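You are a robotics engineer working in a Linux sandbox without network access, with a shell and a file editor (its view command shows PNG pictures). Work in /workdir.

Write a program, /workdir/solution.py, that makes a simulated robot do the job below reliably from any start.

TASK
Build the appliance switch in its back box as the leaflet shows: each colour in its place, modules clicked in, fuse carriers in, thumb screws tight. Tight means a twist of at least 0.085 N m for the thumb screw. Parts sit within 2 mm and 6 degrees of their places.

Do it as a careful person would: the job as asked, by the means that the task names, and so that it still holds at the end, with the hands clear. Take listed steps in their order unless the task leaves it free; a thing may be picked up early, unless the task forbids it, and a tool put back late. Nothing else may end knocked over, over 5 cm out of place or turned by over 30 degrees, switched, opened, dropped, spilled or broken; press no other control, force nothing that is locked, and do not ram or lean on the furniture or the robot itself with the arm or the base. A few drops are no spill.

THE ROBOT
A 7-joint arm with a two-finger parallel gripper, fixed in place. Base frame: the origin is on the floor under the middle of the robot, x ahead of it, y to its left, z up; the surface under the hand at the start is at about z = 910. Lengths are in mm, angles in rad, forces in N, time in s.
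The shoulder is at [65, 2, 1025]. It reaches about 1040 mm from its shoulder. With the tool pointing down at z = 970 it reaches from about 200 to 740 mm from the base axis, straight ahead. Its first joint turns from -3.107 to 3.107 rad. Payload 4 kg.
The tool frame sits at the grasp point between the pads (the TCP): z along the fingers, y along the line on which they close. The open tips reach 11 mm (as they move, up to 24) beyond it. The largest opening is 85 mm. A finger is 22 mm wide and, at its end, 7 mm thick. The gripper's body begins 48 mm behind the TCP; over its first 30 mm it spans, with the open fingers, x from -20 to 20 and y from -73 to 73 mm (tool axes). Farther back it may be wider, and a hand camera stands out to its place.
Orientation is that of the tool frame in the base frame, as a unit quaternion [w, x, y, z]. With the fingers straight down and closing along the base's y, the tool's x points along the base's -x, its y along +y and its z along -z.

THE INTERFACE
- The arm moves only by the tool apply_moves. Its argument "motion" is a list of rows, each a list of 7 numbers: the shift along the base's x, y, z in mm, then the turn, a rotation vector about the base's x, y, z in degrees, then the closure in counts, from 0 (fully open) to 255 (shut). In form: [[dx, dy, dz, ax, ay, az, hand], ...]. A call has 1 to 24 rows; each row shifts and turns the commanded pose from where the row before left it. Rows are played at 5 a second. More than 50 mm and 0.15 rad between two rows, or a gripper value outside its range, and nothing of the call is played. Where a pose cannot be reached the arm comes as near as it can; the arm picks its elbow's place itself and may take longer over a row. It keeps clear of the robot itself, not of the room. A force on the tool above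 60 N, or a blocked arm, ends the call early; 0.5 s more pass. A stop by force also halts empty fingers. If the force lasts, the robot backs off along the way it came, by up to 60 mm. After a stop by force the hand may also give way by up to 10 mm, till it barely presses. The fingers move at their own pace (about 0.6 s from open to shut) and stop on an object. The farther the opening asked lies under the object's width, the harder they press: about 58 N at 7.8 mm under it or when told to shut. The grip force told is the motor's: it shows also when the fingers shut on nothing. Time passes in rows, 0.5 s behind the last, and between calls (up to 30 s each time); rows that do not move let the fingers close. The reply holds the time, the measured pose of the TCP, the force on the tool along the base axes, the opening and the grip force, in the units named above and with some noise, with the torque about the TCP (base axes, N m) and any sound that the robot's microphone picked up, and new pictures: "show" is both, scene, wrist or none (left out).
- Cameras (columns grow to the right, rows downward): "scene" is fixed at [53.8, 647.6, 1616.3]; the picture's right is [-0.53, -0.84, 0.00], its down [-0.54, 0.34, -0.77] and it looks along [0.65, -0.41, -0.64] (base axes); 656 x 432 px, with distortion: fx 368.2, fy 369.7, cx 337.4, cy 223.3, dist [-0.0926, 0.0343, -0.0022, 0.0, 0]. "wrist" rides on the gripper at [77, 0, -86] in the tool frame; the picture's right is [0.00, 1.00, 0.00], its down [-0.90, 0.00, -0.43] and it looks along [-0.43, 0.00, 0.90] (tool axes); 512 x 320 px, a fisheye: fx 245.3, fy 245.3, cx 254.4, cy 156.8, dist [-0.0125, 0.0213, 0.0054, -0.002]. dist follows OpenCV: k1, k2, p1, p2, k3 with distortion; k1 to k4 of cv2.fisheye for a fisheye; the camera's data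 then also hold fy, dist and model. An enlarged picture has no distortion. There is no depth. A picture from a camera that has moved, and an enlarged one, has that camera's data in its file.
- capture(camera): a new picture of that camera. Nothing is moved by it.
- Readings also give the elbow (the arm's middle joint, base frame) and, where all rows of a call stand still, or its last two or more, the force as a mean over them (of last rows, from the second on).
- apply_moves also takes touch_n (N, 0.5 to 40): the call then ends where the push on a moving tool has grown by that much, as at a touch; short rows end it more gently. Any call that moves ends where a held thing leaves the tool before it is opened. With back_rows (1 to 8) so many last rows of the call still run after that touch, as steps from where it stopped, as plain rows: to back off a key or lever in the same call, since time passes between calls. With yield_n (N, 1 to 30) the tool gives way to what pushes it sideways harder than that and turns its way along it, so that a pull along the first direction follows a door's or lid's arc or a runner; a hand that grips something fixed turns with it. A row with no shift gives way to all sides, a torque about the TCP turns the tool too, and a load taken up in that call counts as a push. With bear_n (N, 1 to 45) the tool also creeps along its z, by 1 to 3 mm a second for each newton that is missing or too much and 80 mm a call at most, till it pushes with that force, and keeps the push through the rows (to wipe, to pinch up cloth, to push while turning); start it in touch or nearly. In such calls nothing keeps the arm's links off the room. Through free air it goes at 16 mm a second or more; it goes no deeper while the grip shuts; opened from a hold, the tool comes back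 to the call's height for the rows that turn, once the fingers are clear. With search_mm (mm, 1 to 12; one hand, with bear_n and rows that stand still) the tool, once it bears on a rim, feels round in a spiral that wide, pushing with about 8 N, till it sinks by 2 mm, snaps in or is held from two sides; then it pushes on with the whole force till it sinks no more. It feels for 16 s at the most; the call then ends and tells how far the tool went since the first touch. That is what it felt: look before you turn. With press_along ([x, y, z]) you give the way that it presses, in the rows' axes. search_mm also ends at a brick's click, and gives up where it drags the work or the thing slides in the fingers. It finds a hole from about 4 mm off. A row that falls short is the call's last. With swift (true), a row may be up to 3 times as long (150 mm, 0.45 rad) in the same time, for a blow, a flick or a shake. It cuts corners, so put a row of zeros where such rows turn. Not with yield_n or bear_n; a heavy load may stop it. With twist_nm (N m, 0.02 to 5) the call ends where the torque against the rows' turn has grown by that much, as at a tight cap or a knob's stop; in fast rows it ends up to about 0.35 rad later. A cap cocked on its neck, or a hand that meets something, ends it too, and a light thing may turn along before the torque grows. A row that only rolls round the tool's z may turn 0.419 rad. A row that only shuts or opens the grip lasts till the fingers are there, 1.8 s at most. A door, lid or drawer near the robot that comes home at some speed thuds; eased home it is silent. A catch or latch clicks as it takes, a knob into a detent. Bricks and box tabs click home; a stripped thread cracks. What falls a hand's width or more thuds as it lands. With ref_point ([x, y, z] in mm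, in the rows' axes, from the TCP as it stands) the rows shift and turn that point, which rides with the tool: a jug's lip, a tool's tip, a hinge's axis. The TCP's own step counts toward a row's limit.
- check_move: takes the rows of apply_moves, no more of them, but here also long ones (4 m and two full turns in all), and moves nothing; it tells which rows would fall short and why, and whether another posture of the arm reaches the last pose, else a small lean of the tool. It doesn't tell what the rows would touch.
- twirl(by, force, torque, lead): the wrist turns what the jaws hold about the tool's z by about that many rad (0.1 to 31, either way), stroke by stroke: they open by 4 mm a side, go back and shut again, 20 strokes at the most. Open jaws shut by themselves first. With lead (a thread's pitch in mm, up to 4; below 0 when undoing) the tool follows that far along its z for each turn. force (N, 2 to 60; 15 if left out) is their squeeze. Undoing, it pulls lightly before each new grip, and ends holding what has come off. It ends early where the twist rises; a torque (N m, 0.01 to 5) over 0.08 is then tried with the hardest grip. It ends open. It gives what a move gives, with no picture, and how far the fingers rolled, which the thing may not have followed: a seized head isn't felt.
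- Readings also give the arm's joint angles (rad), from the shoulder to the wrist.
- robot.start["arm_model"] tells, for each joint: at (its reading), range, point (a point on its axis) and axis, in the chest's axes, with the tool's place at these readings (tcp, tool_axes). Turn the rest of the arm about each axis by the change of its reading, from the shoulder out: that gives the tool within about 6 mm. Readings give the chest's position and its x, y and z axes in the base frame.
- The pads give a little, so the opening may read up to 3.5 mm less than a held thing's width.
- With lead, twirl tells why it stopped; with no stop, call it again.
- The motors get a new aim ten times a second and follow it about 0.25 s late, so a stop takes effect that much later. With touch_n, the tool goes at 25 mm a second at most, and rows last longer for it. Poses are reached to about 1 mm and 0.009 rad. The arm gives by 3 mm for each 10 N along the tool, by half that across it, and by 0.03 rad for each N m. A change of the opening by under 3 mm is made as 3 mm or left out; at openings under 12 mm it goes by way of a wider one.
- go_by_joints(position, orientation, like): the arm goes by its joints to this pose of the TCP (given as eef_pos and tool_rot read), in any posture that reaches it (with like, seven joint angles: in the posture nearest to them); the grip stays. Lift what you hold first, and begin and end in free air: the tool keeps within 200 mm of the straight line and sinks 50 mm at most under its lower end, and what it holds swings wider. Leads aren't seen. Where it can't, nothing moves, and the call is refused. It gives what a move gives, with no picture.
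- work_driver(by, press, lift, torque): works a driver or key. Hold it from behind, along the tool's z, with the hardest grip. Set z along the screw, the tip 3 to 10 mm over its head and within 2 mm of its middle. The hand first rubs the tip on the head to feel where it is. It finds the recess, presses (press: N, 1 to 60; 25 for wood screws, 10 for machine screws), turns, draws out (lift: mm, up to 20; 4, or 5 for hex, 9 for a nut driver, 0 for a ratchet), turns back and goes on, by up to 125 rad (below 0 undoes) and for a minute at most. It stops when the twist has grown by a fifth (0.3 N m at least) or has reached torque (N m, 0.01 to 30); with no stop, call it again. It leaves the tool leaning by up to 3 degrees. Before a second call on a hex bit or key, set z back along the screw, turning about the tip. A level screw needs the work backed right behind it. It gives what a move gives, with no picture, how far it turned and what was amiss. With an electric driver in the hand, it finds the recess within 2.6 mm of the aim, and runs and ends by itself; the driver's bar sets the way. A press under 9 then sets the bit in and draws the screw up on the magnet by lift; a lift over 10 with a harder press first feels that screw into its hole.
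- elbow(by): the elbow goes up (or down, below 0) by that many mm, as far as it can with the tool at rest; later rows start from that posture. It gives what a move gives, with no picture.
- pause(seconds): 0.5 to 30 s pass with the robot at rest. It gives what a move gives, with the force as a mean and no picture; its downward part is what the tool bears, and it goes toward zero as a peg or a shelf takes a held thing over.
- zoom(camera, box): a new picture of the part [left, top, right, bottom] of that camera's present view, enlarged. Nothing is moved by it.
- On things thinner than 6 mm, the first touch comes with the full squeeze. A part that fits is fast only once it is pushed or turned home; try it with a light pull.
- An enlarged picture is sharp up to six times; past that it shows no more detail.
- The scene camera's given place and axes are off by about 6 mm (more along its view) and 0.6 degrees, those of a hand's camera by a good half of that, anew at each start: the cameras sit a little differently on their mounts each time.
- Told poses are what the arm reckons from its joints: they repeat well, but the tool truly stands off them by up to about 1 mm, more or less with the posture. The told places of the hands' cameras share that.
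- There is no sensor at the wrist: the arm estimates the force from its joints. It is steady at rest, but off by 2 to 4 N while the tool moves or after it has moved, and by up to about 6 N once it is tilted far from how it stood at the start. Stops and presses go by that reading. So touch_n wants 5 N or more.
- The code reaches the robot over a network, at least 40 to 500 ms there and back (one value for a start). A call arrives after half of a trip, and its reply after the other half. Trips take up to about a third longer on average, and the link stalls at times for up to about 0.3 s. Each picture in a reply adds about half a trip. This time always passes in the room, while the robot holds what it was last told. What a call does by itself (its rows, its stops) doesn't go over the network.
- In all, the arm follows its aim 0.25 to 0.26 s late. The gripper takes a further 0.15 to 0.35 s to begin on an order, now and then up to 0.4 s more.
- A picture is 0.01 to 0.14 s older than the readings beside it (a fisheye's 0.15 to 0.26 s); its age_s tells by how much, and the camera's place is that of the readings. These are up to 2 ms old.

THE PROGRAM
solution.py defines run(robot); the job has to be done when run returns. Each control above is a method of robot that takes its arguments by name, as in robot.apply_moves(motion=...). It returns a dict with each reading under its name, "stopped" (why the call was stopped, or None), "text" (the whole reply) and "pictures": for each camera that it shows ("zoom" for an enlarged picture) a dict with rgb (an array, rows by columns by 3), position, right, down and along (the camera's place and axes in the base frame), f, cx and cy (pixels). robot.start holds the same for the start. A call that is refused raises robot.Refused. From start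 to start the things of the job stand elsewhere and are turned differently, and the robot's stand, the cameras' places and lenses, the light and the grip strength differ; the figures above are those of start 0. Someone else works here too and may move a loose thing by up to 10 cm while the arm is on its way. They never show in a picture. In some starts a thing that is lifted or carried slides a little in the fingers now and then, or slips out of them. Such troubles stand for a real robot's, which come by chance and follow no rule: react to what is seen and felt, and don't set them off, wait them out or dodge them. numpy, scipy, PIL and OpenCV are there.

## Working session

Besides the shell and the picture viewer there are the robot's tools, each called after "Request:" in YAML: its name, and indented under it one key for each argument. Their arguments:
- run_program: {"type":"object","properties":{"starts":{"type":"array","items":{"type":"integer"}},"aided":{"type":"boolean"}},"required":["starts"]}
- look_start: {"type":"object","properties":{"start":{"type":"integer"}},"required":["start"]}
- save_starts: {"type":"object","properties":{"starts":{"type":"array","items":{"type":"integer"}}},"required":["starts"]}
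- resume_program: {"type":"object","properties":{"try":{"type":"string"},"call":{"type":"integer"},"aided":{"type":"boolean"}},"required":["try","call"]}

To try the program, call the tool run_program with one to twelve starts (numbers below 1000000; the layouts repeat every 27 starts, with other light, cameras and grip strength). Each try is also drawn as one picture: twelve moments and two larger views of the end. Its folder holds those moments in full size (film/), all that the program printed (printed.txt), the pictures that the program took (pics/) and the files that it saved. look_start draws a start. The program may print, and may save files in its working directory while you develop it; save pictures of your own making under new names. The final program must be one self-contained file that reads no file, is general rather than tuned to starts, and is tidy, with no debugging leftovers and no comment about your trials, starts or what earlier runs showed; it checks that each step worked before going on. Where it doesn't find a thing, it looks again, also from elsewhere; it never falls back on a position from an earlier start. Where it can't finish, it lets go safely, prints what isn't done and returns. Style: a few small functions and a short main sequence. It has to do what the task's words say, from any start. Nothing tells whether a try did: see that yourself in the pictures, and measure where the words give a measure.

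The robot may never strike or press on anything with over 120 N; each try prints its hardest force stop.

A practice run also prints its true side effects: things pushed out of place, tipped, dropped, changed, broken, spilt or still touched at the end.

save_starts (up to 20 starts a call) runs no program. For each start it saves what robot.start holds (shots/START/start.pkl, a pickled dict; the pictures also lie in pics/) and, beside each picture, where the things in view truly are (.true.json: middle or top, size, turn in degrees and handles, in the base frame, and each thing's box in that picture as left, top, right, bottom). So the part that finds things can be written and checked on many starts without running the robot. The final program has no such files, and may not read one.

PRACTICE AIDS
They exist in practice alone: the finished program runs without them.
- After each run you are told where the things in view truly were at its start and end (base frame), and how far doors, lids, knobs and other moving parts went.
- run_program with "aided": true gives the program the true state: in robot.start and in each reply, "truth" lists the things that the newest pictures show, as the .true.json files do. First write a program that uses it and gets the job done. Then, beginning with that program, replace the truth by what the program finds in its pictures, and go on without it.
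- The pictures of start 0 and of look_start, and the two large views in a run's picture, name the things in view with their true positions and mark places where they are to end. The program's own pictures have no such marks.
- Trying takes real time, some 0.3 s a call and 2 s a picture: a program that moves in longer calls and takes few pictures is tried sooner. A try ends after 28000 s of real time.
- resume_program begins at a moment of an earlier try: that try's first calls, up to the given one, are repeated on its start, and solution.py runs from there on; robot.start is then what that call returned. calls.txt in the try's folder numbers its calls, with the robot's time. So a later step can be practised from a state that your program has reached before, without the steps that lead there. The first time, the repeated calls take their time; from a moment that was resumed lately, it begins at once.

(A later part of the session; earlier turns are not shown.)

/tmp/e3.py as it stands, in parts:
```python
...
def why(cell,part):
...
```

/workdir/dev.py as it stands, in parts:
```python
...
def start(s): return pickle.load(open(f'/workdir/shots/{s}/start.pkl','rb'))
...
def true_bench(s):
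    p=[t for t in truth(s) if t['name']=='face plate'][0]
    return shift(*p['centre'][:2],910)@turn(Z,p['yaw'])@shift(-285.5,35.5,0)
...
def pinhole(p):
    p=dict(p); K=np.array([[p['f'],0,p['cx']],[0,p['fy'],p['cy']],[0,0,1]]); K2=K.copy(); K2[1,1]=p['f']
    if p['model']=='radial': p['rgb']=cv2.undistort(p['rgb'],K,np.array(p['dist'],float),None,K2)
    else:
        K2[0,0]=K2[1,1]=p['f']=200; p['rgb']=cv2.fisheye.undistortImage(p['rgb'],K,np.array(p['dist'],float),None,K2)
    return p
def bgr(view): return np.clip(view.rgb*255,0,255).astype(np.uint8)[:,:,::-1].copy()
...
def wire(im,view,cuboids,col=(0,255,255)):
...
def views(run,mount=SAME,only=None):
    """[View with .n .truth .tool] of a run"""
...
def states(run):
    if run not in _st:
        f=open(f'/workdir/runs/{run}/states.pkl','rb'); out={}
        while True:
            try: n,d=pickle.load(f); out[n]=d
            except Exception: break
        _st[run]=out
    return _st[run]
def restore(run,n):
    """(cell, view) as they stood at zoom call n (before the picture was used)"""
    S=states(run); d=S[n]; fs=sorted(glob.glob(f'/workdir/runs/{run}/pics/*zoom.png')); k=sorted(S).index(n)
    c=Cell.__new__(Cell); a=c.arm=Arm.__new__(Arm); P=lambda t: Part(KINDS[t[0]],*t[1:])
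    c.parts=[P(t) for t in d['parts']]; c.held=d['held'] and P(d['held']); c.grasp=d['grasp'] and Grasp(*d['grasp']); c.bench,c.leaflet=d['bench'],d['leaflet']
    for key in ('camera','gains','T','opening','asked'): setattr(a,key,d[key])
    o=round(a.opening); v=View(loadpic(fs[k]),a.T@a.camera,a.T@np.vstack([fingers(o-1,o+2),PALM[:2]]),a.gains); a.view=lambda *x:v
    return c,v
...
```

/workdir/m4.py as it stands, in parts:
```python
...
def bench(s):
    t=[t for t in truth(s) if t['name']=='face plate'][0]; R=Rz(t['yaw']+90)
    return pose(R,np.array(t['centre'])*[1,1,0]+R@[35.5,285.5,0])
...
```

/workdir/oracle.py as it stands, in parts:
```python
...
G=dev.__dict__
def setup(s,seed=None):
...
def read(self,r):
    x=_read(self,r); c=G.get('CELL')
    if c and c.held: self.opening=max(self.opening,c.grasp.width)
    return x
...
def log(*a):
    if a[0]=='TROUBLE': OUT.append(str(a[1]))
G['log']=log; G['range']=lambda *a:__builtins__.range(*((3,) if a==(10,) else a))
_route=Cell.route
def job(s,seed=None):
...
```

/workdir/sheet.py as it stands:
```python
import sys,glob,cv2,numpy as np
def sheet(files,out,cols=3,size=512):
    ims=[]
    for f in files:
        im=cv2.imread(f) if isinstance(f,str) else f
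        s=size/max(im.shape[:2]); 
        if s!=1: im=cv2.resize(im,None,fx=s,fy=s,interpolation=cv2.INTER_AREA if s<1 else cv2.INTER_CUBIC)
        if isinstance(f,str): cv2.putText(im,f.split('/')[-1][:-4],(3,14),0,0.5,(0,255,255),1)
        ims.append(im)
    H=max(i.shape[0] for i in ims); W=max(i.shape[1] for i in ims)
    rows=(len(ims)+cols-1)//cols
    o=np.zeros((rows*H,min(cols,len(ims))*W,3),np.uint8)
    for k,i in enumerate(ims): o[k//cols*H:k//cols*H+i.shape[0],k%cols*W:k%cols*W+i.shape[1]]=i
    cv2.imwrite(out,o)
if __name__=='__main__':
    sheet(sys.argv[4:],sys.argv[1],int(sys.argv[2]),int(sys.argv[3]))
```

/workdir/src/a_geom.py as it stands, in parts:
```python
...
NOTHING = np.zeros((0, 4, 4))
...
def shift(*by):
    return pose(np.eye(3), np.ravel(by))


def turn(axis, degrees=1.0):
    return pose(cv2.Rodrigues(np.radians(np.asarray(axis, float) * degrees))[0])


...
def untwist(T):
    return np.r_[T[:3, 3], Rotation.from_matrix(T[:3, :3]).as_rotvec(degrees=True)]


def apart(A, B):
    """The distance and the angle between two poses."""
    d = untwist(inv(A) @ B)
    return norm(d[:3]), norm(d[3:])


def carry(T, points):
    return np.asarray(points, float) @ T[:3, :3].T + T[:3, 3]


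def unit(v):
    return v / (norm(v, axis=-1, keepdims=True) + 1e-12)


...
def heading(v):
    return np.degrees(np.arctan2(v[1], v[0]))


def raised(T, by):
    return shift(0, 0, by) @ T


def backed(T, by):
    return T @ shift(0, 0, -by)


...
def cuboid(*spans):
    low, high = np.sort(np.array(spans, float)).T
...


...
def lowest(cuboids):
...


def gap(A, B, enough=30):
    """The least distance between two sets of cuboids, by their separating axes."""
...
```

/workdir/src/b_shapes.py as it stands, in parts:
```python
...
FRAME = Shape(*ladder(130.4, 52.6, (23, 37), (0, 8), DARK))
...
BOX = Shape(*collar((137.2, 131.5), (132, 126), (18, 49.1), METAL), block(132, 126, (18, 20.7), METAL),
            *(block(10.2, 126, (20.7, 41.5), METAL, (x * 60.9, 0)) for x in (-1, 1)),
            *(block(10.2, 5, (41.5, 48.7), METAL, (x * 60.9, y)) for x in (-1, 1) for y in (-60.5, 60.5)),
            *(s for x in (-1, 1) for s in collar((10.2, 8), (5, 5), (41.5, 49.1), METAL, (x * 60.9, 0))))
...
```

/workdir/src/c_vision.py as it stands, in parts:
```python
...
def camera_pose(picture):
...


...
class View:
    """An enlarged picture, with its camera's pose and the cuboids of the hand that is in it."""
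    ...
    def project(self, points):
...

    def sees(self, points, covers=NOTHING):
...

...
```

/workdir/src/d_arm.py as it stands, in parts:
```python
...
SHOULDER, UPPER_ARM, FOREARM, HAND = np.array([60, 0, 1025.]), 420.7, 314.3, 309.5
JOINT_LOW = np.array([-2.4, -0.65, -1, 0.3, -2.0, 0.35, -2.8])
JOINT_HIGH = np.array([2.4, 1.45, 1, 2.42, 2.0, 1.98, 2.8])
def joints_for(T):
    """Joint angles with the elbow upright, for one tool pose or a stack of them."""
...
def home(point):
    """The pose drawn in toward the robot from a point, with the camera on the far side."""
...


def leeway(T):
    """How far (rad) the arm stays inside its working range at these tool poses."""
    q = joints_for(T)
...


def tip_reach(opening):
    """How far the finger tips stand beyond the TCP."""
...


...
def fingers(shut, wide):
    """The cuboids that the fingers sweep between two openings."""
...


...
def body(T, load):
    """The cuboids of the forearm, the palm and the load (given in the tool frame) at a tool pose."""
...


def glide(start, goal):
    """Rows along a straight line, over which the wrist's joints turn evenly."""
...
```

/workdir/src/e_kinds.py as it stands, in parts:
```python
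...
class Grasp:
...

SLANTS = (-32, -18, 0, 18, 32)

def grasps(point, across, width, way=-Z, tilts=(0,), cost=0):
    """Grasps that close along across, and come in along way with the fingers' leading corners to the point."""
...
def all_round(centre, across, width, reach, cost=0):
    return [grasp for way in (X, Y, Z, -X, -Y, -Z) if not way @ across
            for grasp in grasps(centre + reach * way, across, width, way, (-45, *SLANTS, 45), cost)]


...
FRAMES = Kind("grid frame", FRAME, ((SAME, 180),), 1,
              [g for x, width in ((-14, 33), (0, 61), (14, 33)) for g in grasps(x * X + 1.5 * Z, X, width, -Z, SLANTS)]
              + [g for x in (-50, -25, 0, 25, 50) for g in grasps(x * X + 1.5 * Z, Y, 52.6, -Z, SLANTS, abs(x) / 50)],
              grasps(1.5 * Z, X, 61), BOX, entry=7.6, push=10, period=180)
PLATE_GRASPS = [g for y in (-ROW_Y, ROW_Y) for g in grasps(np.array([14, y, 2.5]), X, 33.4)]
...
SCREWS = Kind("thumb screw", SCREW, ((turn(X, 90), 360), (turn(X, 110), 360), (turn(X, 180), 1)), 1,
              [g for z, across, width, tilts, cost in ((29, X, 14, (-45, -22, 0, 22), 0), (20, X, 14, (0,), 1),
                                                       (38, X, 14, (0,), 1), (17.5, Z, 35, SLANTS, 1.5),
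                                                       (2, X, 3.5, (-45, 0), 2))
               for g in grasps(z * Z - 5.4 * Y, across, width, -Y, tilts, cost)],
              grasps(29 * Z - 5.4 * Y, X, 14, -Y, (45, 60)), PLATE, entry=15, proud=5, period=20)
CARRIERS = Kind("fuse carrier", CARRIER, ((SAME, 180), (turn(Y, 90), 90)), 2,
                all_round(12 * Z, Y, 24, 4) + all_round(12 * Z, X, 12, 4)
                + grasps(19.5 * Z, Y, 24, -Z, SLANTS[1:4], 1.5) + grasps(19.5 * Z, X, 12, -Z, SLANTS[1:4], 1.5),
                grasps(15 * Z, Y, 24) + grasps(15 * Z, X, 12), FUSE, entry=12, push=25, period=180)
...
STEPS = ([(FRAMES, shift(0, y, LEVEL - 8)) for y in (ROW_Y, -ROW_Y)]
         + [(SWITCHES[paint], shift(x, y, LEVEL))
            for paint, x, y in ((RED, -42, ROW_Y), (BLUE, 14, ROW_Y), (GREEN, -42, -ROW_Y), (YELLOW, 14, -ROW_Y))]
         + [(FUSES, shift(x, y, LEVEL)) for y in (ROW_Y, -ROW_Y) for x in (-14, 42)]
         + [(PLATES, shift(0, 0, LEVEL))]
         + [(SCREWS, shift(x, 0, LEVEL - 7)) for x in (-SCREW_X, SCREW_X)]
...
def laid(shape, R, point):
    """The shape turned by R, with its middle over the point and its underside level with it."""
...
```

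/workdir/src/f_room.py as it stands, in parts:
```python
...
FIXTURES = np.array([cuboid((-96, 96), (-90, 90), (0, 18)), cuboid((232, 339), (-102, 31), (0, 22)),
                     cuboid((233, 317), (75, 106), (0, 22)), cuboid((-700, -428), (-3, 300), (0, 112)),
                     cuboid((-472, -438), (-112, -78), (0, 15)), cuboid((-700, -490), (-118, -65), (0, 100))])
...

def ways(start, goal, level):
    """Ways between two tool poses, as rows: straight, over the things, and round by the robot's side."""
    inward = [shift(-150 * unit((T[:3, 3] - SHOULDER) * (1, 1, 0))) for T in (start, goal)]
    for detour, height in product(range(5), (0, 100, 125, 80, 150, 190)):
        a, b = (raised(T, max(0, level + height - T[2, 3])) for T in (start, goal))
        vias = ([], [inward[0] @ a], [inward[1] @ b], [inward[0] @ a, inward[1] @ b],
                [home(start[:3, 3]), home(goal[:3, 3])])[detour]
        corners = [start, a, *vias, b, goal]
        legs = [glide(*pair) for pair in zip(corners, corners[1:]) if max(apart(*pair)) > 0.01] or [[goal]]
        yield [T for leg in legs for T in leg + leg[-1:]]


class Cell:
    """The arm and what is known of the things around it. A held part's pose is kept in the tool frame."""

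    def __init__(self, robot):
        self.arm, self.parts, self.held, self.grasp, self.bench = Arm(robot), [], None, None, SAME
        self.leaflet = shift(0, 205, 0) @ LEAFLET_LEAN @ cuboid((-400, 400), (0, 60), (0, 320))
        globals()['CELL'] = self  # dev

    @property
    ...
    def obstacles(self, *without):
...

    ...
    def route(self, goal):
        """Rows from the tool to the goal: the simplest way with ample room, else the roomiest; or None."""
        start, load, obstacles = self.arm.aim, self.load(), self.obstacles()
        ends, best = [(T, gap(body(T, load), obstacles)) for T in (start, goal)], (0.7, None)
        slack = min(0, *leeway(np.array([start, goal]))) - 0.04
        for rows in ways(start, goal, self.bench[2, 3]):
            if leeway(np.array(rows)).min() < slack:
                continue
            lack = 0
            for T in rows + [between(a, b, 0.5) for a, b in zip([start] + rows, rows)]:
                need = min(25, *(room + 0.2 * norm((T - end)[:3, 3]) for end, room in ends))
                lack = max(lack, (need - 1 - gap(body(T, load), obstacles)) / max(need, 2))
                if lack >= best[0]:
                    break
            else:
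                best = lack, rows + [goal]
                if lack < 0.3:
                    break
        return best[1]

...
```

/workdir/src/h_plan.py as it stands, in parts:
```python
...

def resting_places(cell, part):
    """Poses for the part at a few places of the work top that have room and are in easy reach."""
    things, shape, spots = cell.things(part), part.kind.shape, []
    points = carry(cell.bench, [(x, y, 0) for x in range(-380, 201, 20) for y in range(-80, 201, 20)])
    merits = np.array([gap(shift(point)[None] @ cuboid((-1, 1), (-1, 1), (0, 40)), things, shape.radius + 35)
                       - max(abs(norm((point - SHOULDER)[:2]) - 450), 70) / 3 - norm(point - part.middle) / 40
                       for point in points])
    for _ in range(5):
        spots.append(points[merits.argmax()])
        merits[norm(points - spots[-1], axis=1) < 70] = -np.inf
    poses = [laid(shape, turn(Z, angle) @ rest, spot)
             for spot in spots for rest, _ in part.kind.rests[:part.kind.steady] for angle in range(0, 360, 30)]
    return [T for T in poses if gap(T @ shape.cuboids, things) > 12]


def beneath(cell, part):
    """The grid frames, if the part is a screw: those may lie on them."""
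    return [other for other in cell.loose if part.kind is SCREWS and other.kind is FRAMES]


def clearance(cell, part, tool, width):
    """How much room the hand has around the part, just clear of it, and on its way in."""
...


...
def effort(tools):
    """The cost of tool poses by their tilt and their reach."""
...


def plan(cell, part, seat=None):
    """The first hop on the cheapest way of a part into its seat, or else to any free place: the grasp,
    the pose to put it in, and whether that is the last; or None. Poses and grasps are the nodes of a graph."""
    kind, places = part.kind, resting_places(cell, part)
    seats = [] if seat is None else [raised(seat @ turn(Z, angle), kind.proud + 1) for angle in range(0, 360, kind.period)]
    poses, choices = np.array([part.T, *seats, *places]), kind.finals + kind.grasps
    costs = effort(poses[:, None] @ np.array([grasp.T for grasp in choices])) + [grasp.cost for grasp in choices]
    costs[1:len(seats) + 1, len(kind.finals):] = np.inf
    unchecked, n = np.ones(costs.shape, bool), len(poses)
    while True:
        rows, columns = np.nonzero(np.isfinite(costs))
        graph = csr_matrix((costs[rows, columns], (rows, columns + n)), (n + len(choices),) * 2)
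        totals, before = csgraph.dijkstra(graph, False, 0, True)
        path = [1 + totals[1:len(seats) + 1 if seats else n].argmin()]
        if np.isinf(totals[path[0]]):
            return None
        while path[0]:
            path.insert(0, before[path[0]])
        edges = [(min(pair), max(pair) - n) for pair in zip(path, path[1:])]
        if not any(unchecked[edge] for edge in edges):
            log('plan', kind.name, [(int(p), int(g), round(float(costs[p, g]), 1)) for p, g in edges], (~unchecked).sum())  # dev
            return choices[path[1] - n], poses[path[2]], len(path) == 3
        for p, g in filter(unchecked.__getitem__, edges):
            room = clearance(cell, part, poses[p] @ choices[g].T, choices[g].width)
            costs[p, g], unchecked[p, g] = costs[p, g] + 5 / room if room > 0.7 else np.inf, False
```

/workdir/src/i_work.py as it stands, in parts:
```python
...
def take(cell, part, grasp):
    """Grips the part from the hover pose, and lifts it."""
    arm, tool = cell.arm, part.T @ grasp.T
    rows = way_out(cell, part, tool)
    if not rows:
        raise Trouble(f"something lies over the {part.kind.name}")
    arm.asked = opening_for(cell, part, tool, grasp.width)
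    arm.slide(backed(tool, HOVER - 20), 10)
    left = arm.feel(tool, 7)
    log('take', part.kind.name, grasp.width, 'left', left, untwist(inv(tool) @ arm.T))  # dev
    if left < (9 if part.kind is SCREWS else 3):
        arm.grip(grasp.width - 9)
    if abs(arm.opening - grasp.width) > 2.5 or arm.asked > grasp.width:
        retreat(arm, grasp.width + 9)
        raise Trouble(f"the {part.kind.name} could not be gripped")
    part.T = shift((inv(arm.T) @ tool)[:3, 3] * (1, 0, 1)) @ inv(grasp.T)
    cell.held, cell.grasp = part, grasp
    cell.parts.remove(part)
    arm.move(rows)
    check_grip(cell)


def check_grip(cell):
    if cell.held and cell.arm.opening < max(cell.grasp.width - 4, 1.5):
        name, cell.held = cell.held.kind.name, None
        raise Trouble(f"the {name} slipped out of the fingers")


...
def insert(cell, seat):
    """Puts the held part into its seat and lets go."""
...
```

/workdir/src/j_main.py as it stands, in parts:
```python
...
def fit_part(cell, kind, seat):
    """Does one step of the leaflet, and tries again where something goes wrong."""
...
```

View /workdir/v/a.png

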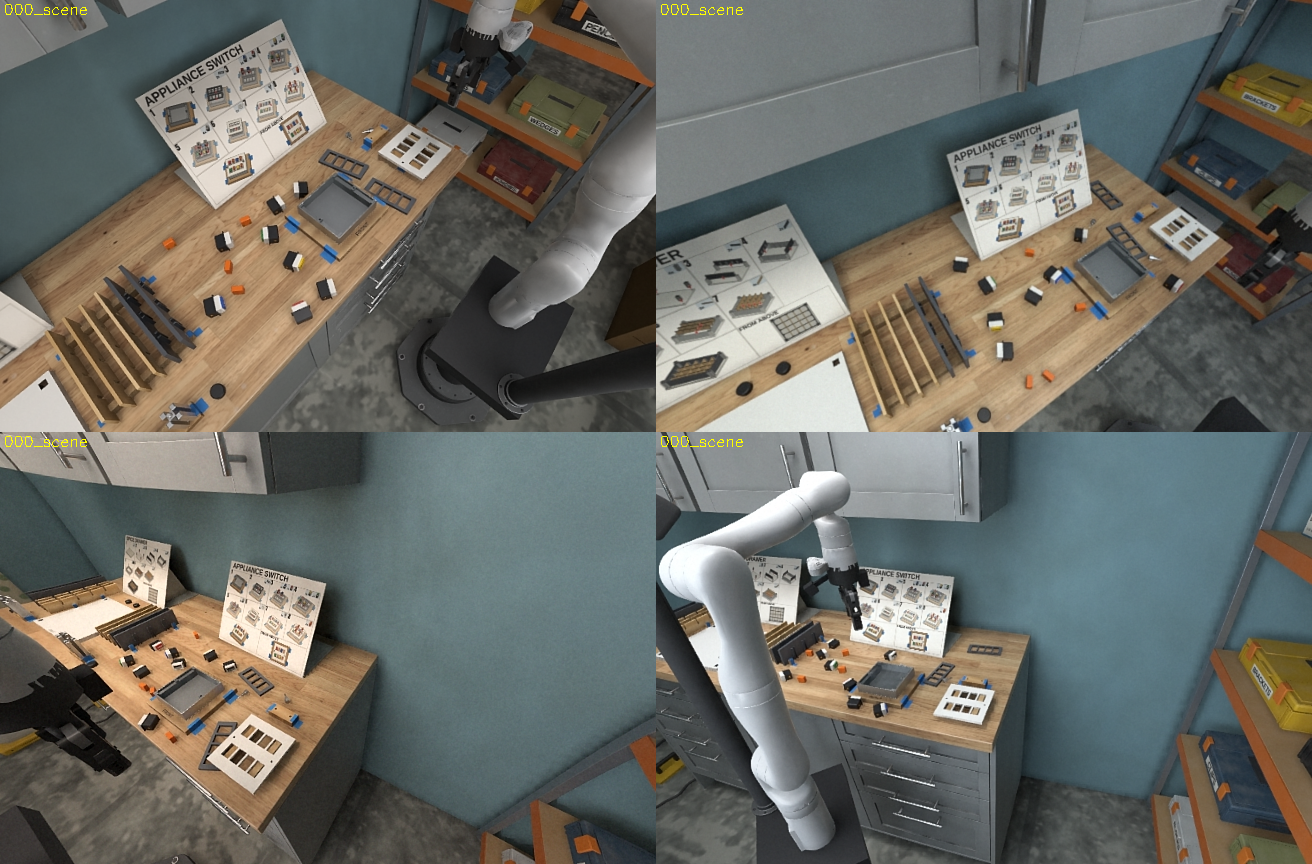

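```bash
cd /workdir && python3 - <<'E'
def sub(f,a,b):
    s=open(f).read(); assert s.count(a)==1,(f,a); open(f,'w').write(s.replace(a,b))
sub('oracle.py',"__builtins__.range","range")
sub('src/e_kinds.py','(-45, *SLANTS, 45), cost)','(-60, -45, *SLANTS, 45, 60), cost)')
E
cat > /tmp/e4.py <<'E'
exec(open('/tmp/e3.py').read().split("if __name__")[0])
cell=setup(6)
for p in cell.loose:
    if p.kind is FRAMES:
        h=plan(cell,p,cell.bench@STEPS[0][1]); print(carry(inv(cell.bench),p.middle).round(),bool(h))
        if not h: why(cell,p)
cell=setup(10)
G['log']=lambda *a:print(*a) if a[0] in('TROUBLE','plan','put down') else None
_t=Cell.travel
def tr(self,goal):
    try:_t(self,goal)
    except Trouble:
        print('from',untwist(inv(self.bench)@self.arm.aim).round(),'to',untwist(inv(self.bench)@goal).round(),joints_for(self.arm.aim),joints_for(goal))
        load,obs=self.load(),self.obstacles()
        for k,rows in enumerate(ways(self.arm.aim,goal,910)):
            d=min((gap(body(T,load)[i:i+1],obs[j:j+1]),i,j) for T in rows[::2] for i in range(len(body(T,load))) for j in range(11))
            print(k,leeway(np.array(rows)).min().round(2),round(d[0]),d[1:],end=' | ')
        raise SystemExit
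Cell.travel=tr
for kind,seat in STEPS[:2]: fit_part(cell,kind,cell.bench@seat)
E
python3 /tmp/e4.py 2>&1 | cut -c1-900 | sed 's/np.float64//g' | head -50
```

```text
[190. -62.   4.] True
[112. 150.   4.] False
grid frame [112. 150.   4.] yaw 76.0 reachable 6
  w 33 tilt 18 low 1.5 []
  w 33 tilt 32 low 1.5 []
  w 61 tilt 18 low 1.5 []
  w 61 tilt 32 low 1.5 []
  w 33 tilt 18 low 1.5 []
  w 33 tilt 32 low 1.5 []
plan grid frame [(0, 0, 1.3), (1, 0, 1.4)] 4
plan grid frame [(0, 3, 1.5), (7, 3, 1.3), (7, 0, 1.2), (1, 0, 1.4)] 53
from [ 264.  298.   72. -104. -113.  -30.] to [-217.  -65.   57.   19. -147.    6.] [ 0.32  0.89  0.    0.83 -0.34  0.97  0.68] [ 0.91  0.39  0.    1.8  -0.62  1.12  2.04]
0 0.61 -29 (14, 10) | 1 0.46 -16 (14, 10) | 2 0.38 5 (14, 10) | 3 0.51 -25 (14, 10) | 4 0.29 5 (14, 10) | 5 0.09 -28 (3, 2) | 6 0.32 -8 (14, 10) | 7 0.39 -8 (14, 10) | 8 0.38 5 (14, 10) | 9 0.34 -8 (14, 10) | 10 0.29 5 (14, 10) | 11 0.09 -24 (3, 2) | 12 0.23 -22 (14, 10) | 13 0.32 -8 (14, 10) | 14 0.37 5 (14, 10) | 15 0.28 -18 (14, 10) | 16 0.29 5 (14, 10) | 17 0.09 -24 (3, 2) | 18 0.23 -8 (14, 10) | 19 0.32 -8 (14, 10) | 20 0.37 5 (14, 10) | 21 0.28 -8 (14, 10) | 22 0.29 5 (14, 10) | 23 0.09 -24 (3, 2) | 24 0.31 -7 (14, 10) | 25 0.31 -7 (14, 10) | 26 0.31 5 (14, 10) | 27 0.31 -7 (14, 10) | 28 0.29 5 (14, 10) | 29 0.09 -24 (3, 2) | 
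```

```bash
cd /workdir && python3 - <<'E'
def sub(f,a,b):
    s=open(f).read(); assert s.count(a)==1,(f,a); open(f,'w').write(s.replace(a,b))
f='src/f_room.py'
s=open(f).read(); a=s.index('def ways('); b=s.index('class Cell:')
s=s[:a]+'''def ways(start, goal, bench):
    """Ways between two tool poses, as rows: straight, over the things, along the front, and by the robot's side."""
    def lifted(T, height):
        return raised(T, max(0, bench[2, 3] + height - T[2, 3]))

    fronts = [shift(-bench[:3, 1] * max(0, (inv(bench) @ T)[1, 3] - 30)) @ T for T in (start, goal)]
    detours = [(height, []) for height in (0, 100, 125, 80, 150)]
    detours += [(low, [lifted(T, high) for T in fronts]) for high, low in product((110, 150, 190), (110, 70, 0))]
    detours += [(height, [home(start[:3, 3]), home(goal[:3, 3])]) for height in (0, 110)]
    for height, vias in detours:
        corners = [start, lifted(start, height), *vias, lifted(goal, height), goal]
        legs = [glide(a, b) for a, b in zip(corners, corners[1:]) if max(apart(a, b)) > 0.01] or [[goal]]
        yield [T for leg in legs for T in leg + leg[-1:]]


'''+s[b:]
s=s.replace('ways(start, goal, self.bench[2, 3])','ways(start, goal, self.bench)')
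open(f,'w').write(s)
f='src/h_plan.py'
s=open(f).read(); a=s.index('def resting_places('); b=s.index('def beneath(')
s=s[:a]+'''def resting_places(cell, part):
    """Poses for the part at a few places of the work top that have room and are in easy reach."""
    things, shape, places = cell.things(part), part.kind.shape, []
    points = carry(cell.bench, [(x, y, 0) for x in range(-380, 341, 20) for y in range(-80, 201, 20)])
    merits = np.array([gap(shift(point)[None] @ cuboid((-1, 1), (-1, 1), (0, 40)), things, min(shape.radius + 35, 70))
                       - max(abs(norm((point - SHOULDER)[:2]) - 450), 70) / 4 - norm(point - part.middle) / 40
                       for point in points])
    turns = [turn(Z, angle) @ rest for rest, _ in part.kind.rests[:part.kind.steady] for angle in range(0, 360, 30)]
    while len(places) < 5 * len(turns) and merits.max() > -40:
        spot = points[merits.argmax()]
        merits[norm(points - spot, axis=1) < 55] = -np.inf
        places += [T for T in (laid(shape, R, spot) for R in turns) if gap(T @ shape.cuboids, things) > 12]
    return places


'''+s[b:]
open(f,'w').write(s)
sub('src/e_kinds.py','grasps(1.5 * Z, X, 61), BOX','grasps(1.5 * Z, X, 61, -Z, SLANTS[1:4]), BOX')
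E
(timeout 550 python3 oracle.py 0 1 2 3 4 5 6 0,15 1,16 2,17 3,18 4,19 5,20 6,21 7,22 7,26 7,33 > /tmp/o1.txt 2>&1 & timeout 550 python3 oracle.py 7 8 9 10 11 12 13 8,23 9,24 10,25 11,26 12,27 13,28 6,32 6,38 2,47 > /tmp/o2.txt 2>&1; wait); cut -c1-300 /tmp/o1.txt /tmp/o2.txt | tail -40
```

```text
0 None hops 29 sim 708 cpu 18
1 None hops 32 sim 745 cpu 20
2 None hops 32 sim 783 cpu 24
3 None hops 35 sim 820 cpu 30
4 None hops 30 sim 727 cpu 20 FAIL fuse carrier [-330.  240.] r856 {'there is no way to take the fuse carrier'}
5 None hops 29 sim 679 cpu 21 FAIL fuse module [-318.  240.] r822 {'there is no way to take the fuse module'}
6 None hops 30 sim 710 cpu 15
0 15 hops 30 sim 721 cpu 19
1 16 hops 32 sim 748 cpu 24
2 17 hops 33 sim 776 cpu 23
3 18 hops 27 sim 685 cpu 24 FAIL fuse carrier [-330.  241.] r756 {'there is no way to take the fuse carrier'}
4 19 hops 32 sim 786 cpu 25
5 20 hops 33 sim 769 cpu 27
6 21 hops 31 sim 725 cpu 24
7 22 hops 30 sim 758 cpu 27 green switch 1 {'there is no free way'}
7 26 hops 31 sim 756 cpu 28 fuse module 1 {'there is no free way'}
7 33 hops 29 sim 750 cpu 27
7 None hops 29 sim 742 cpu 23 fuse carrier 1 {'there is no free way'}
8 None hops 33 sim 789 cpu 23
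9 None hops 32 sim 774 cpu 24
10 None hops 31 sim 751 cpu 22
11 None hops 34 sim 759 cpu 22
12 None hops 33 sim 777 cpu 24
13 None hops 30 sim 721 cpu 18
8 23 hops 30 sim 741 cpu 20
9 24 hops 33 sim 746 cpu 23 FAIL grid frame [249. 303.] r859 {'there is no way to take the grid frame'}
10 25 hops 31 sim 738 cpu 24
11 26 hops 34 sim 784 cpu 32
12 27 hops 28 sim 689 cpu 20
13 28 hops 29 sim 724 cpu 22 FAIL fuse carrier [-370.  126.] r743 {'there is no way to take the fuse carrier'}
6 32 hops 31 sim 701 cpu 27 FAIL thumb screw [276. 122.] r719 {'there is no way to take the thumb screw'}
6 38 hops 31 sim 737 cpu 25 FAIL grid frame [249. 303.] r874 {'there is no way to take the grid frame'}
2 47 hops 31 sim 744 cpu 27 FAIL fuse module [-318.  240.] r849 {'there is no way to take the fuse module'}
```

```bash
cd /workdir && cat > /tmp/e5.py <<'E'
from oracle import *
def why(cell,part):
    K=part.kind; Gs=K.finals+K.grasps
    names=['TOP','wall','cab','handle','board','stand','holder','rack','r2','r3','leaflet']+[p.kind.name for p in cell.parts if p is not part for _ in p.cuboids]
    obs=cell.obstacles(part); rad=unit((part.middle-SHOULDER)*(1,1,0)); seen=set()
    print(K.name,carry(inv(cell.bench),part.middle).round(),'r',round(norm((part.middle-SHOULDER)[:2])),'places',len(resting_places(cell,part)))
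    for g in Gs:
        T=part.T@g.T; low=lowest(T@fingers(g.width,g.width+5))-910; tilt=round(np.degrees(np.arccos(np.clip(-T[2,2],-1,1)))); az=round((heading(T[:,2])-heading(rad)+180)%360-180)
        if low<.3 or tilt>70 or tilt<10 or abs(az)>75 or abs(joints_for(T)[6])>2.8 and 0: continue
        L=[np.minimum(joints_for(U)-JOINT_LOW,JOINT_HIGH-joints_for(U)) for U in (T,backed(T,60),raised(T,45))]; out=[]
        lw=min((round(float(l.min()),2),int(l.argmin())+1,k) for k,l in enumerate(L))
        if lw[0]<-.25 or lw[1]==7 and lw[0]<0: continue
        for nm,B in (('tips',T@fingers(g.width,g.width+5)),('body',body(T,NOTHING)),('hover',body(backed(T,60),NOTHING))):
            d=[(round(float(gap(B[i:i+1],obs[j:j+1]))),i,names[j]) for i in range(len(B)) for j in range(len(obs)) if (j or nm!='tips')]; out.append((nm,)+min(d))
        s=f"  w{g.width:.0f} tilt{tilt} az{az} lee{lw} {[o for o in out if o[1]<3]}"
        if s not in seen: print(s); seen.add(s)
if __name__=='__main__':
  for s,seed,xy in ((4,None,(-330,240)),(5,None,(-318,240)),(3,18,(-330,240)),(13,28,(-370,126)),(6,32,(276,122))):
    cell=setup(s,seed); p=min(cell.loose,key=lambda p:norm(carry(inv(cell.bench),p.middle)[:2]-xy))
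    if p.kind in (CARRIERS,SCREWS): cell.parts=[q for q in cell.parts if q.kind.host not in (FRAME,BOX)]
    why(cell,p)
E
python3 /tmp/e5.py 2>&1 | cut -c1-200 | head -70
```

```text
fuse carrier [-330.  240.   12.] r 856 places 120
  w24 tilt60 az-44 lee(0.29, 2, 0) [('body', -18, 5, 'TOP'), ('hover', -3, 1, 'rack')]
  w24 tilt60 az-44 lee(0.29, 2, 0) [('hover', -3, 1, 'rack')]
  w24 tilt45 az-44 lee(-0.16, 4, 2) []
  w12 tilt60 az46 lee(0.26, 2, 0) [('body', -42, 1, 'leaflet'), ('hover', -19, 1, 'leaflet')]
fuse module [-318.  240.   13.] r 822 places 120
  w36 tilt32 az16 lee(0.38, 4, 2) [('tips', -1, 7, 'leaflet')]
  w36 tilt32 az16 lee(0.27, 7, 2) [('tips', -1, 3, 'leaflet')]
  w36 tilt45 az19 lee(0.15, 6, 0) [('tips', -2, 7, 'leaflet')]
  w36 tilt45 az19 lee(0.15, 6, 0) [('tips', -2, 3, 'leaflet')]
  w36 tilt60 az22 lee(0.13, 6, 2) [('tips', -6, 7, 'leaflet'), ('body', -3, 2, 'green switch')]
  w36 tilt60 az22 lee(0.13, 6, 2) [('tips', -6, 3, 'leaflet'), ('body', -23, 5, 'TOP')]
fuse carrier [-330.  241.   12.] r 756 places 120
  w24 tilt18 az40 lee(-0.06, 4, 2) [('body', -8, 1, 'leaflet')]
  w24 tilt32 az40 lee(0.53, 4, 2) [('body', -16, 1, 'leaflet')]
  w24 tilt45 az40 lee(0.46, 6, 0) [('body', -19, 1, 'leaflet')]
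  w24 tilt60 az40 lee(0.49, 6, 0) [('tips', -1, 7, 'leaflet'), ('body', -25, 1, 'leaflet')]
  w24 tilt60 az40 lee(0.49, 6, 0) [('tips', -1, 3, 'leaflet'), ('body', -25, 1, 'leaflet'), ('hover', -12, 5, 'fuse carrier')]
  w12 tilt32 az-50 lee(0.35, 4, 2) [('body', 0, 1, 'rack')]
  w12 tilt32 az-50 lee(0.35, 4, 2) [('body', -8, 4, 'rack')]
  w12 tilt45 az-50 lee(0.51, 2, 0) [('body', -10, 3, 'rack'), ('hover', -14, 1, 'rack')]
  w12 tilt45 az-50 lee(0.51, 2, 0) [('body', -26, 4, 'rack'), ('hover', -14, 1, 'rack')]
  w12 tilt60 az-50 lee(0.47, 2, 0) [('body', -40, 3, 'rack'), ('hover', -36, 1, 'rack')]
  w12 tilt60 az-50 lee(0.47, 2, 0) [('body', -40, 3, 'rack'), ('hover', -52, 4, 'rack')]
  w24 tilt18 az40 lee(-0.19, 4, 2) [('body', -5, 1, 'leaflet')]
fuse carrier [-370.  126.   12.] r 743 places 120
  w24 tilt18 az-7 lee(0.38, 4, 2) [('body', -9, 1, 'rack')]
  w24 tilt32 az-7 lee(0.26, 6, 0) [('body', -3, 1, 'rack')]
  w24 tilt45 az-7 lee(-0.15, 6, 0) [('body', 2, 1, 'rack')]
  w24 tilt45 az-7 lee(-0.15, 6, 0) [('body', -12, 5, 'fuse carrier')]
  w24 tilt18 az-7 lee(0.34, 4, 2) [('body', -9, 1, 'rack')]
thumb screw [276. 122.   7.] r 719 places 60
  w35 tilt18 az-7 lee(0.56, 4, 2) [('tips', -11, 5, 'holder')]
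  w35 tilt32 az-7 lee(0.19, 6, 0) [('tips', -12, 5, 'holder')]
```

```bash
cd /workdir && cat > /tmp/e6.py <<'E'
from dev import *
ims=[]
for s in (0,4,9,3,7,12):
    p=pinhole(start(s)['pictures']['scene']); B=true_bench(s)
    v=View(p,camera_pose(p),NOTHING,np.ones(3)); im=cv2.resize(p['rgb'][:,:,::-1].copy(),None,fx=3,fy=3,interpolation=cv2.INTER_CUBIC)
    wire(im,v,B@FIXTURES[[0,3,4,5]]); c=(v.project(carry(B,(-420,110,40)))*3).astype(int); im=cv2.copyMakeBorder(im,400,400,400,400,0)
    cv2.imwrite(f'/tmp/r{s}.png',im[c[1]+400-270:c[1]+400+270,c[0]+400-300:c[0]+400+300]); ims.append(f'/tmp/r{s}.png')
sheet(ims,'v/a.png',3,500)
E
python3 /tmp/e6.py
```

```text
(no output)
```

View /workdir/v/a.png

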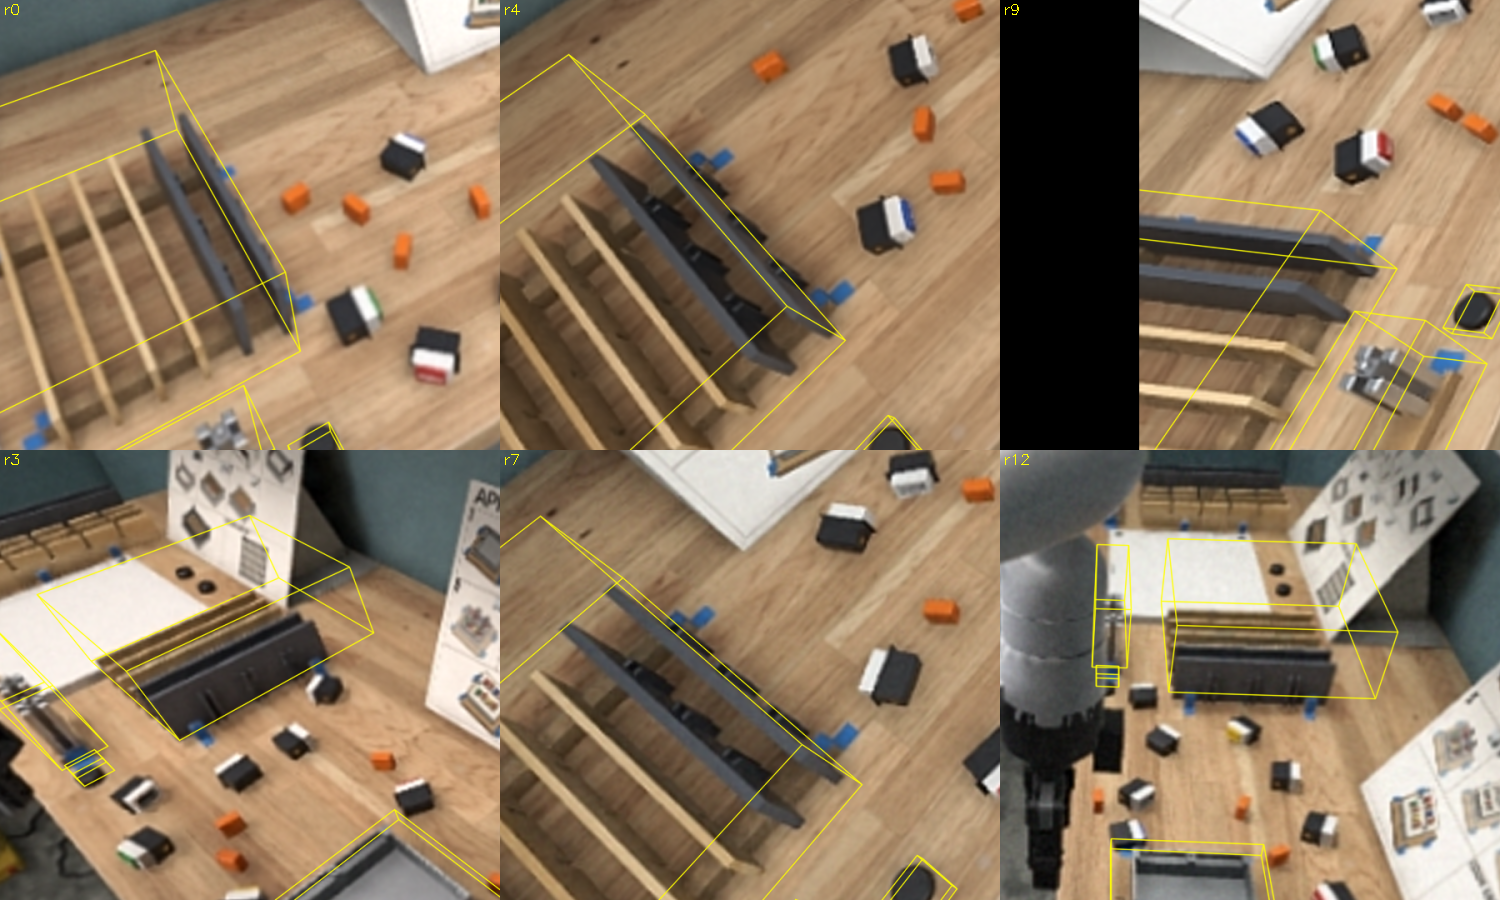

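```bash
cd /workdir && cat > /tmp/e7.py <<'E'
from dev import *
ims=[]; cand=np.array([cuboid((-445,-432),(2,242),(0,82))])
for n in sorted(states('016_start2')):
    c,v=restore('016_start2',n); pts=carry(c.bench,[(-435,240,80),(-435,0,80)])
    if n>10 and v.sees(pts).any() and len(ims)<3:
        im=cv2.resize(bgr(v),None,fx=1.25,fy=1.25); wire(im,v,c.bench@cand); cv2.imwrite(f'/tmp/r{n}.png',im); ims.append(f'/tmp/r{n}.png')
for s in (0,9,3):
    for v in views(f'015_start{s}'):
        B=true_bench(s)
        if v.sees(carry(B,[(-435,240,80),(-435,0,80)])).all() :
            im=cv2.resize(bgr(v),None,fx=1.25,fy=1.25); wire(im,v,B@cand); cv2.imwrite(f'/tmp/r{s}_{v.n}.png',im); ims.append(f'/tmp/r{s}_{v.n}.png'); break
sheet(ims,'v/a.png',3,500)
E
python3 /tmp/e7.py
```

```text
(no output)
```

View /workdir/v/a.png

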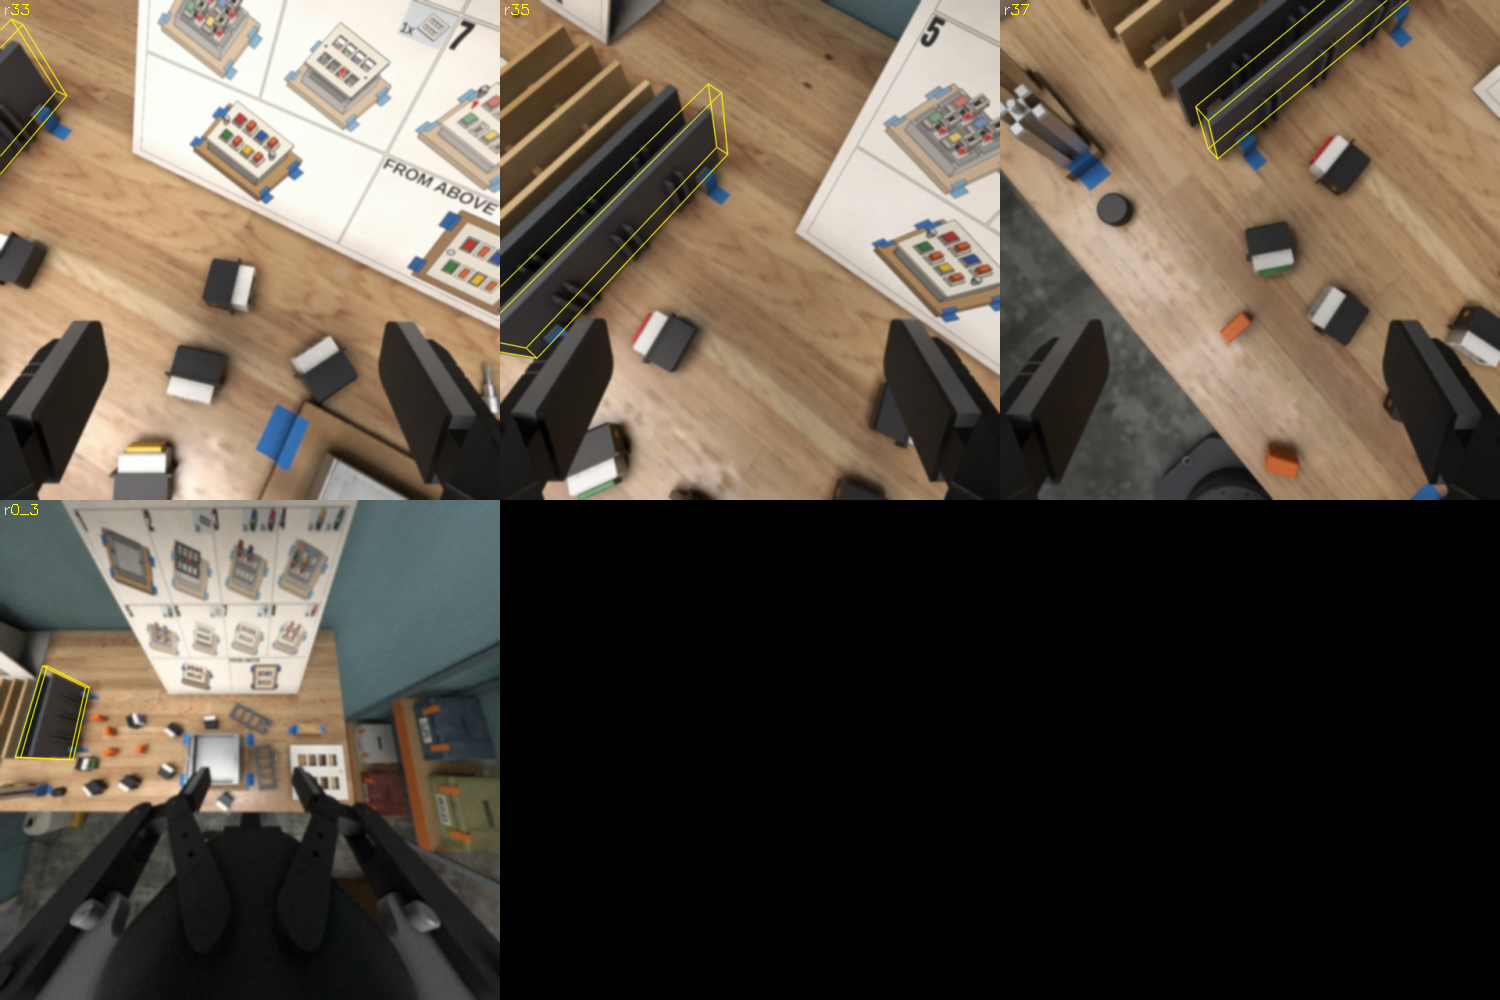

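```bash
cd /workdir && python3 - <<'E'
def sub(f,a,b):
    s=open(f).read(); assert s.count(a)==1,(f,a); open(f,'w').write(s.replace(a,b))
sub('src/f_room.py','cuboid((-700, -428), (-3, 300), (0, 112))','cuboid((-700, -428), (-3, 246), (0, 84))')
f='src/h_plan.py'
s=open(f).read(); a=s.index('def plan(')
s=s[:a]+'''def skewed(cell, part):
    """Grasps that are a little askew to the part, for where the arm cannot meet it squarely."""
    found = []
    for grasp, angle in product(part.kind.grasps, (-13, 13)):
        tool, tip = part.T @ grasp.T, tip_reach(grasp.width) - 5
        for axis in (tool[2, :3], X):
            T = backed(backed(tool, -tip) @ turn(axis, angle), tip)
            lift = max(0, cell.bench[2, 3] + 0.5 - lowest(T @ fingers(grasp.width + 2, grasp.width + 7)))
            if lift < 3:
                found.append(Grasp(inv(part.T) @ raised(T, lift), grasp.width + 2, grasp.cost + 2))
    return found


def plan(cell, part, seat=None):
    """The first hop of a part toward its seat, or else to any free place; or None."""
    kind, places = part.kind, resting_places(cell, part)
    seats = [] if seat is None else [raised(seat @ turn(Z, angle), kind.proud + 1) for angle in range(0, 360, kind.period)]
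    return (first_hop(cell, part, seats, places, kind.finals + kind.grasps)
            or first_hop(cell, part, seats, places, kind.finals + kind.grasps + skewed(cell, part)))


def first_hop(cell, part, seats, places, choices):
    """Finds the cheapest way through a graph whose nodes are poses and grasps. Gives its first grasp,
    the pose to put the part in, and whether that is the last."""
    poses = np.array([part.T, *seats, *places])
    costs = effort(poses[:, None] @ np.array([grasp.T for grasp in choices])) + [grasp.cost for grasp in choices]
    costs[1:len(seats) + 1, len(part.kind.finals):] = np.inf
    unchecked, n = np.ones(costs.shape, bool), len(poses)
    while n > 1:
        rows, columns = np.nonzero(np.isfinite(costs))
        graph = csr_matrix((costs[rows, columns], (rows, columns + n)), (n + len(choices),) * 2)
        totals, before = csgraph.dijkstra(graph, False, 0, True)
        path = [1 + totals[1:len(seats) + 1 if seats else n].argmin()]
        if np.isinf(totals[path[0]]):
            break
        while path[0]:
            path.insert(0, before[path[0]])
        edges = [(min(pair), max(pair) - n) for pair in zip(path, path[1:])]
        if not any(unchecked[edge] for edge in edges):
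            log('plan', part.kind.name, [(int(p), int(g), round(float(costs[p, g]), 1)) for p, g in edges], (~unchecked).sum())  # dev
            return choices[path[1] - n], poses[path[2]], len(path) == 3
        for p, g in filter(unchecked.__getitem__, edges):
            room = clearance(cell, part, poses[p] @ choices[g].T, choices[g].width)
            costs[p, g], unchecked[p, g] = costs[p, g] + 5 / room if room > 0.7 else np.inf, False
'''
open(f,'w').write(s)
sub('src/i_work.py','abs(arm.opening - grasp.width) > 2.5','abs(arm.opening - grasp.width) > 3.5')
sub('src/i_work.py','max(cell.grasp.width - 4, 1.5)','max(cell.grasp.width - 4.5, 1.5)')
E
(timeout 550 python3 oracle.py 4 5 3,18 7,22 7,26 7 1,32 5,46 11,60 8,74 9,61 7,5 > /tmp/o1.txt 2>&1 & timeout 550 python3 oracle.py 9,24 13,28 6,32 6,38 2,47 0,40 0,54 10,68 3,82 12,30 12,44 > /tmp/o2.txt 2>&1; wait); cut -c1-300 /tmp/o1.txt /tmp/o2.txt | tail -40
```

```text
4 None hops 32 sim 762 cpu 20
5 None hops 31 sim 720 cpu 21
3 18 hops 29 sim 733 cpu 21
7 22 hops 30 sim 758 cpu 20 green switch 1 {'there is no free way'}
7 26 hops 31 sim 763 cpu 22 fuse module 1 {'there is no free way'}
7 None hops 29 sim 742 cpu 21 fuse carrier 1 {'there is no free way'}
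1 32 hops 35 sim 791 cpu 25
5 46 hops 29 sim 700 cpu 21
11 60 hops 33 sim 782 cpu 29
8 74 hops 32 sim 757 cpu 25
9 61 hops 36 sim 816 cpu 30
7 5 hops 28 sim 744 cpu 27
9 24 hops 33 sim 746 cpu 23 FAIL grid frame [249. 303.] r859 {'there is no way to take the grid frame'}
13 28 hops 31 sim 760 cpu 18
6 32 hops 33 sim 756 cpu 22
6 38 hops 31 sim 731 cpu 22 FAIL grid frame [249. 303.] r874 {'there is no way to take the grid frame'}
2 47 hops 34 sim 810 cpu 24
0 40 hops 31 sim 766 cpu 27
0 54 hops 28 sim 683 cpu 21
10 68 hops 30 sim 684 cpu 23
3 82 hops 31 sim 730 cpu 28
12 30 hops 32 sim 757 cpu 29
12 44 hops 30 sim 718 cpu 25
```

```bash
cd /workdir && python3 - <<'E'
def sub(f,a,b):
    s=open(f).read(); assert s.count(a)==1,(f,a); open(f,'w').write(s.replace(a,b))
sub('src/e_kinds.py','SLANTS = (-32, -18, 0, 18, 32)','SLANTS = (-60, -45, -32, -18, 0, 18, 32, 45, 60)')
sub('src/e_kinds.py','(-60, -45, *SLANTS, 45, 60), cost)','SLANTS, cost)')
s=open('src/e_kinds.py').read().replace('SLANTS[1:4]','SLANTS[3:6]'); open('src/e_kinds.py','w').write(s)
E
cat > /tmp/e4.py <<'E'
from oracle import *
_t=Cell.travel
def tr(self,goal):
    try:_t(self,goal)
    except Trouble:
        print('from',untwist(inv(self.bench)@self.arm.aim).round(),'to',untwist(inv(self.bench)@goal).round(),joints_for(self.arm.aim),joints_for(goal),bool(self.held))
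        load,obs=self.load(),self.obstacles()
        for k,rows in enumerate(ways(self.arm.aim,goal,self.bench)):
            D=[(gap(body(T,load),obs),i) for i,T in enumerate(rows)]; T=rows[min(D)[1]]
            d=min((gap(body(T,load)[i:i+1],obs[j:j+1]),i,j) for i in range(len(body(T,load))) for j in range(len(obs)))
            q=joints_for(np.array(rows)); L=np.minimum(q-JOINT_LOW,JOINT_HIGH-q).min(0)
            print(k,L.min().round(2),'j',L.argmin()+1,round(d[0]),d[1:],f'{min(D)[1]}/{len(rows)}',end=' | ')
        print(); raise
Cell.travel=tr
job(7); job(7,22); job(9,24)
E
python3 /tmp/e4.py 2>&1 | cut -c1-900 | sed 's/np.float64//g' | head -20
```

```text
from [ -39. -107.   91.  -62.  151.   10.] to [158. 123.  76.  82. 142. -13.] [1.19 0.25 0.   1.78 0.3  1.26 1.05] [0.26 0.61 0.   1.25 0.08 1.59 0.25] True
0 0.39 j 6 -15 (14, 118) 2/14 | 1 0.33 j 6 -12 (14, 134) 7/18 | 2 0.25 j 6 1 (14, 134) 7/19 | 3 0.38 j 6 -15 (14, 118) 2/16 | 4 0.18 j 6 -11 (3, 2) 12/20 | 5 0.3 j 6 0 (14, 105) 6/21 | 6 0.39 j 6 0 (14, 105) 6/20 | 7 0.39 j 6 0 (14, 105) 6/20 | 8 0.3 j 6 -3 (3, 2) 16/24 | 9 0.31 j 6 -3 (3, 2) 15/21 | 10 0.31 j 6 -3 (3, 2) 15/21 | 11 0.19 j 6 -40 (3, 2) 17/25 | 12 0.19 j 6 -40 (3, 2) 16/23 | 13 0.19 j 6 -40 (3, 2) 16/23 | 14 0.34 j 2 -1 (3, 2) 23/28 | 15 0.3 j 6 -11 (3, 2) 26/32 | 
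7 None hops 29 sim 742 cpu 29 fuse carrier 1 {'there is no free way'}
from [140. 160.  94. 174. -47.   0.] to [-42. -31. 118. 180.   0.   0.] [ 0.23  0.47  0.    1.39 -0.    1.29 -2.32] [ 0.79  0.26  0.    1.61 -0.    1.27 -2.36] True
0 0.44 j 7 0 (15, 132) 3/7 | 1 0.44 j 7 0 (15, 132) 5/9 | 2 0.44 j 7 6 (0, 2) 0/11 | 3 0.44 j 7 0 (15, 132) 3/7 | 4 0.44 j 7 -15 (0, 2) 1/12 | 5 0.4 j 7 3 (14, 131) 8/12 | 6 0.4 j 7 3 (14, 131) 6/10 | 7 0.4 j 7 3 (14, 131) 6/10 | 8 0.4 j 7 1 (3, 2) 3/14 | 9 0.4 j 7 2 (3, 2) 2/13 | 10 0.4 j 7 2 (3, 2) 2/13 | 11 0.4 j 7 -12 (3, 2) 3/16 | 12 0.4 j 7 -4 (3, 2) 1/14 | 13 0.4 j 7 -4 (3, 2) 1/14 | 14 0.36 j 2 3 (3, 2) 4/42 | 15 0.36 j 2 -8 (3, 2) 5/44 | 
7 22 hops 30 sim 758 cpu 38 green switch 1 {'there is no free way'}
9 24 hops 35 sim 791 cpu 26
```

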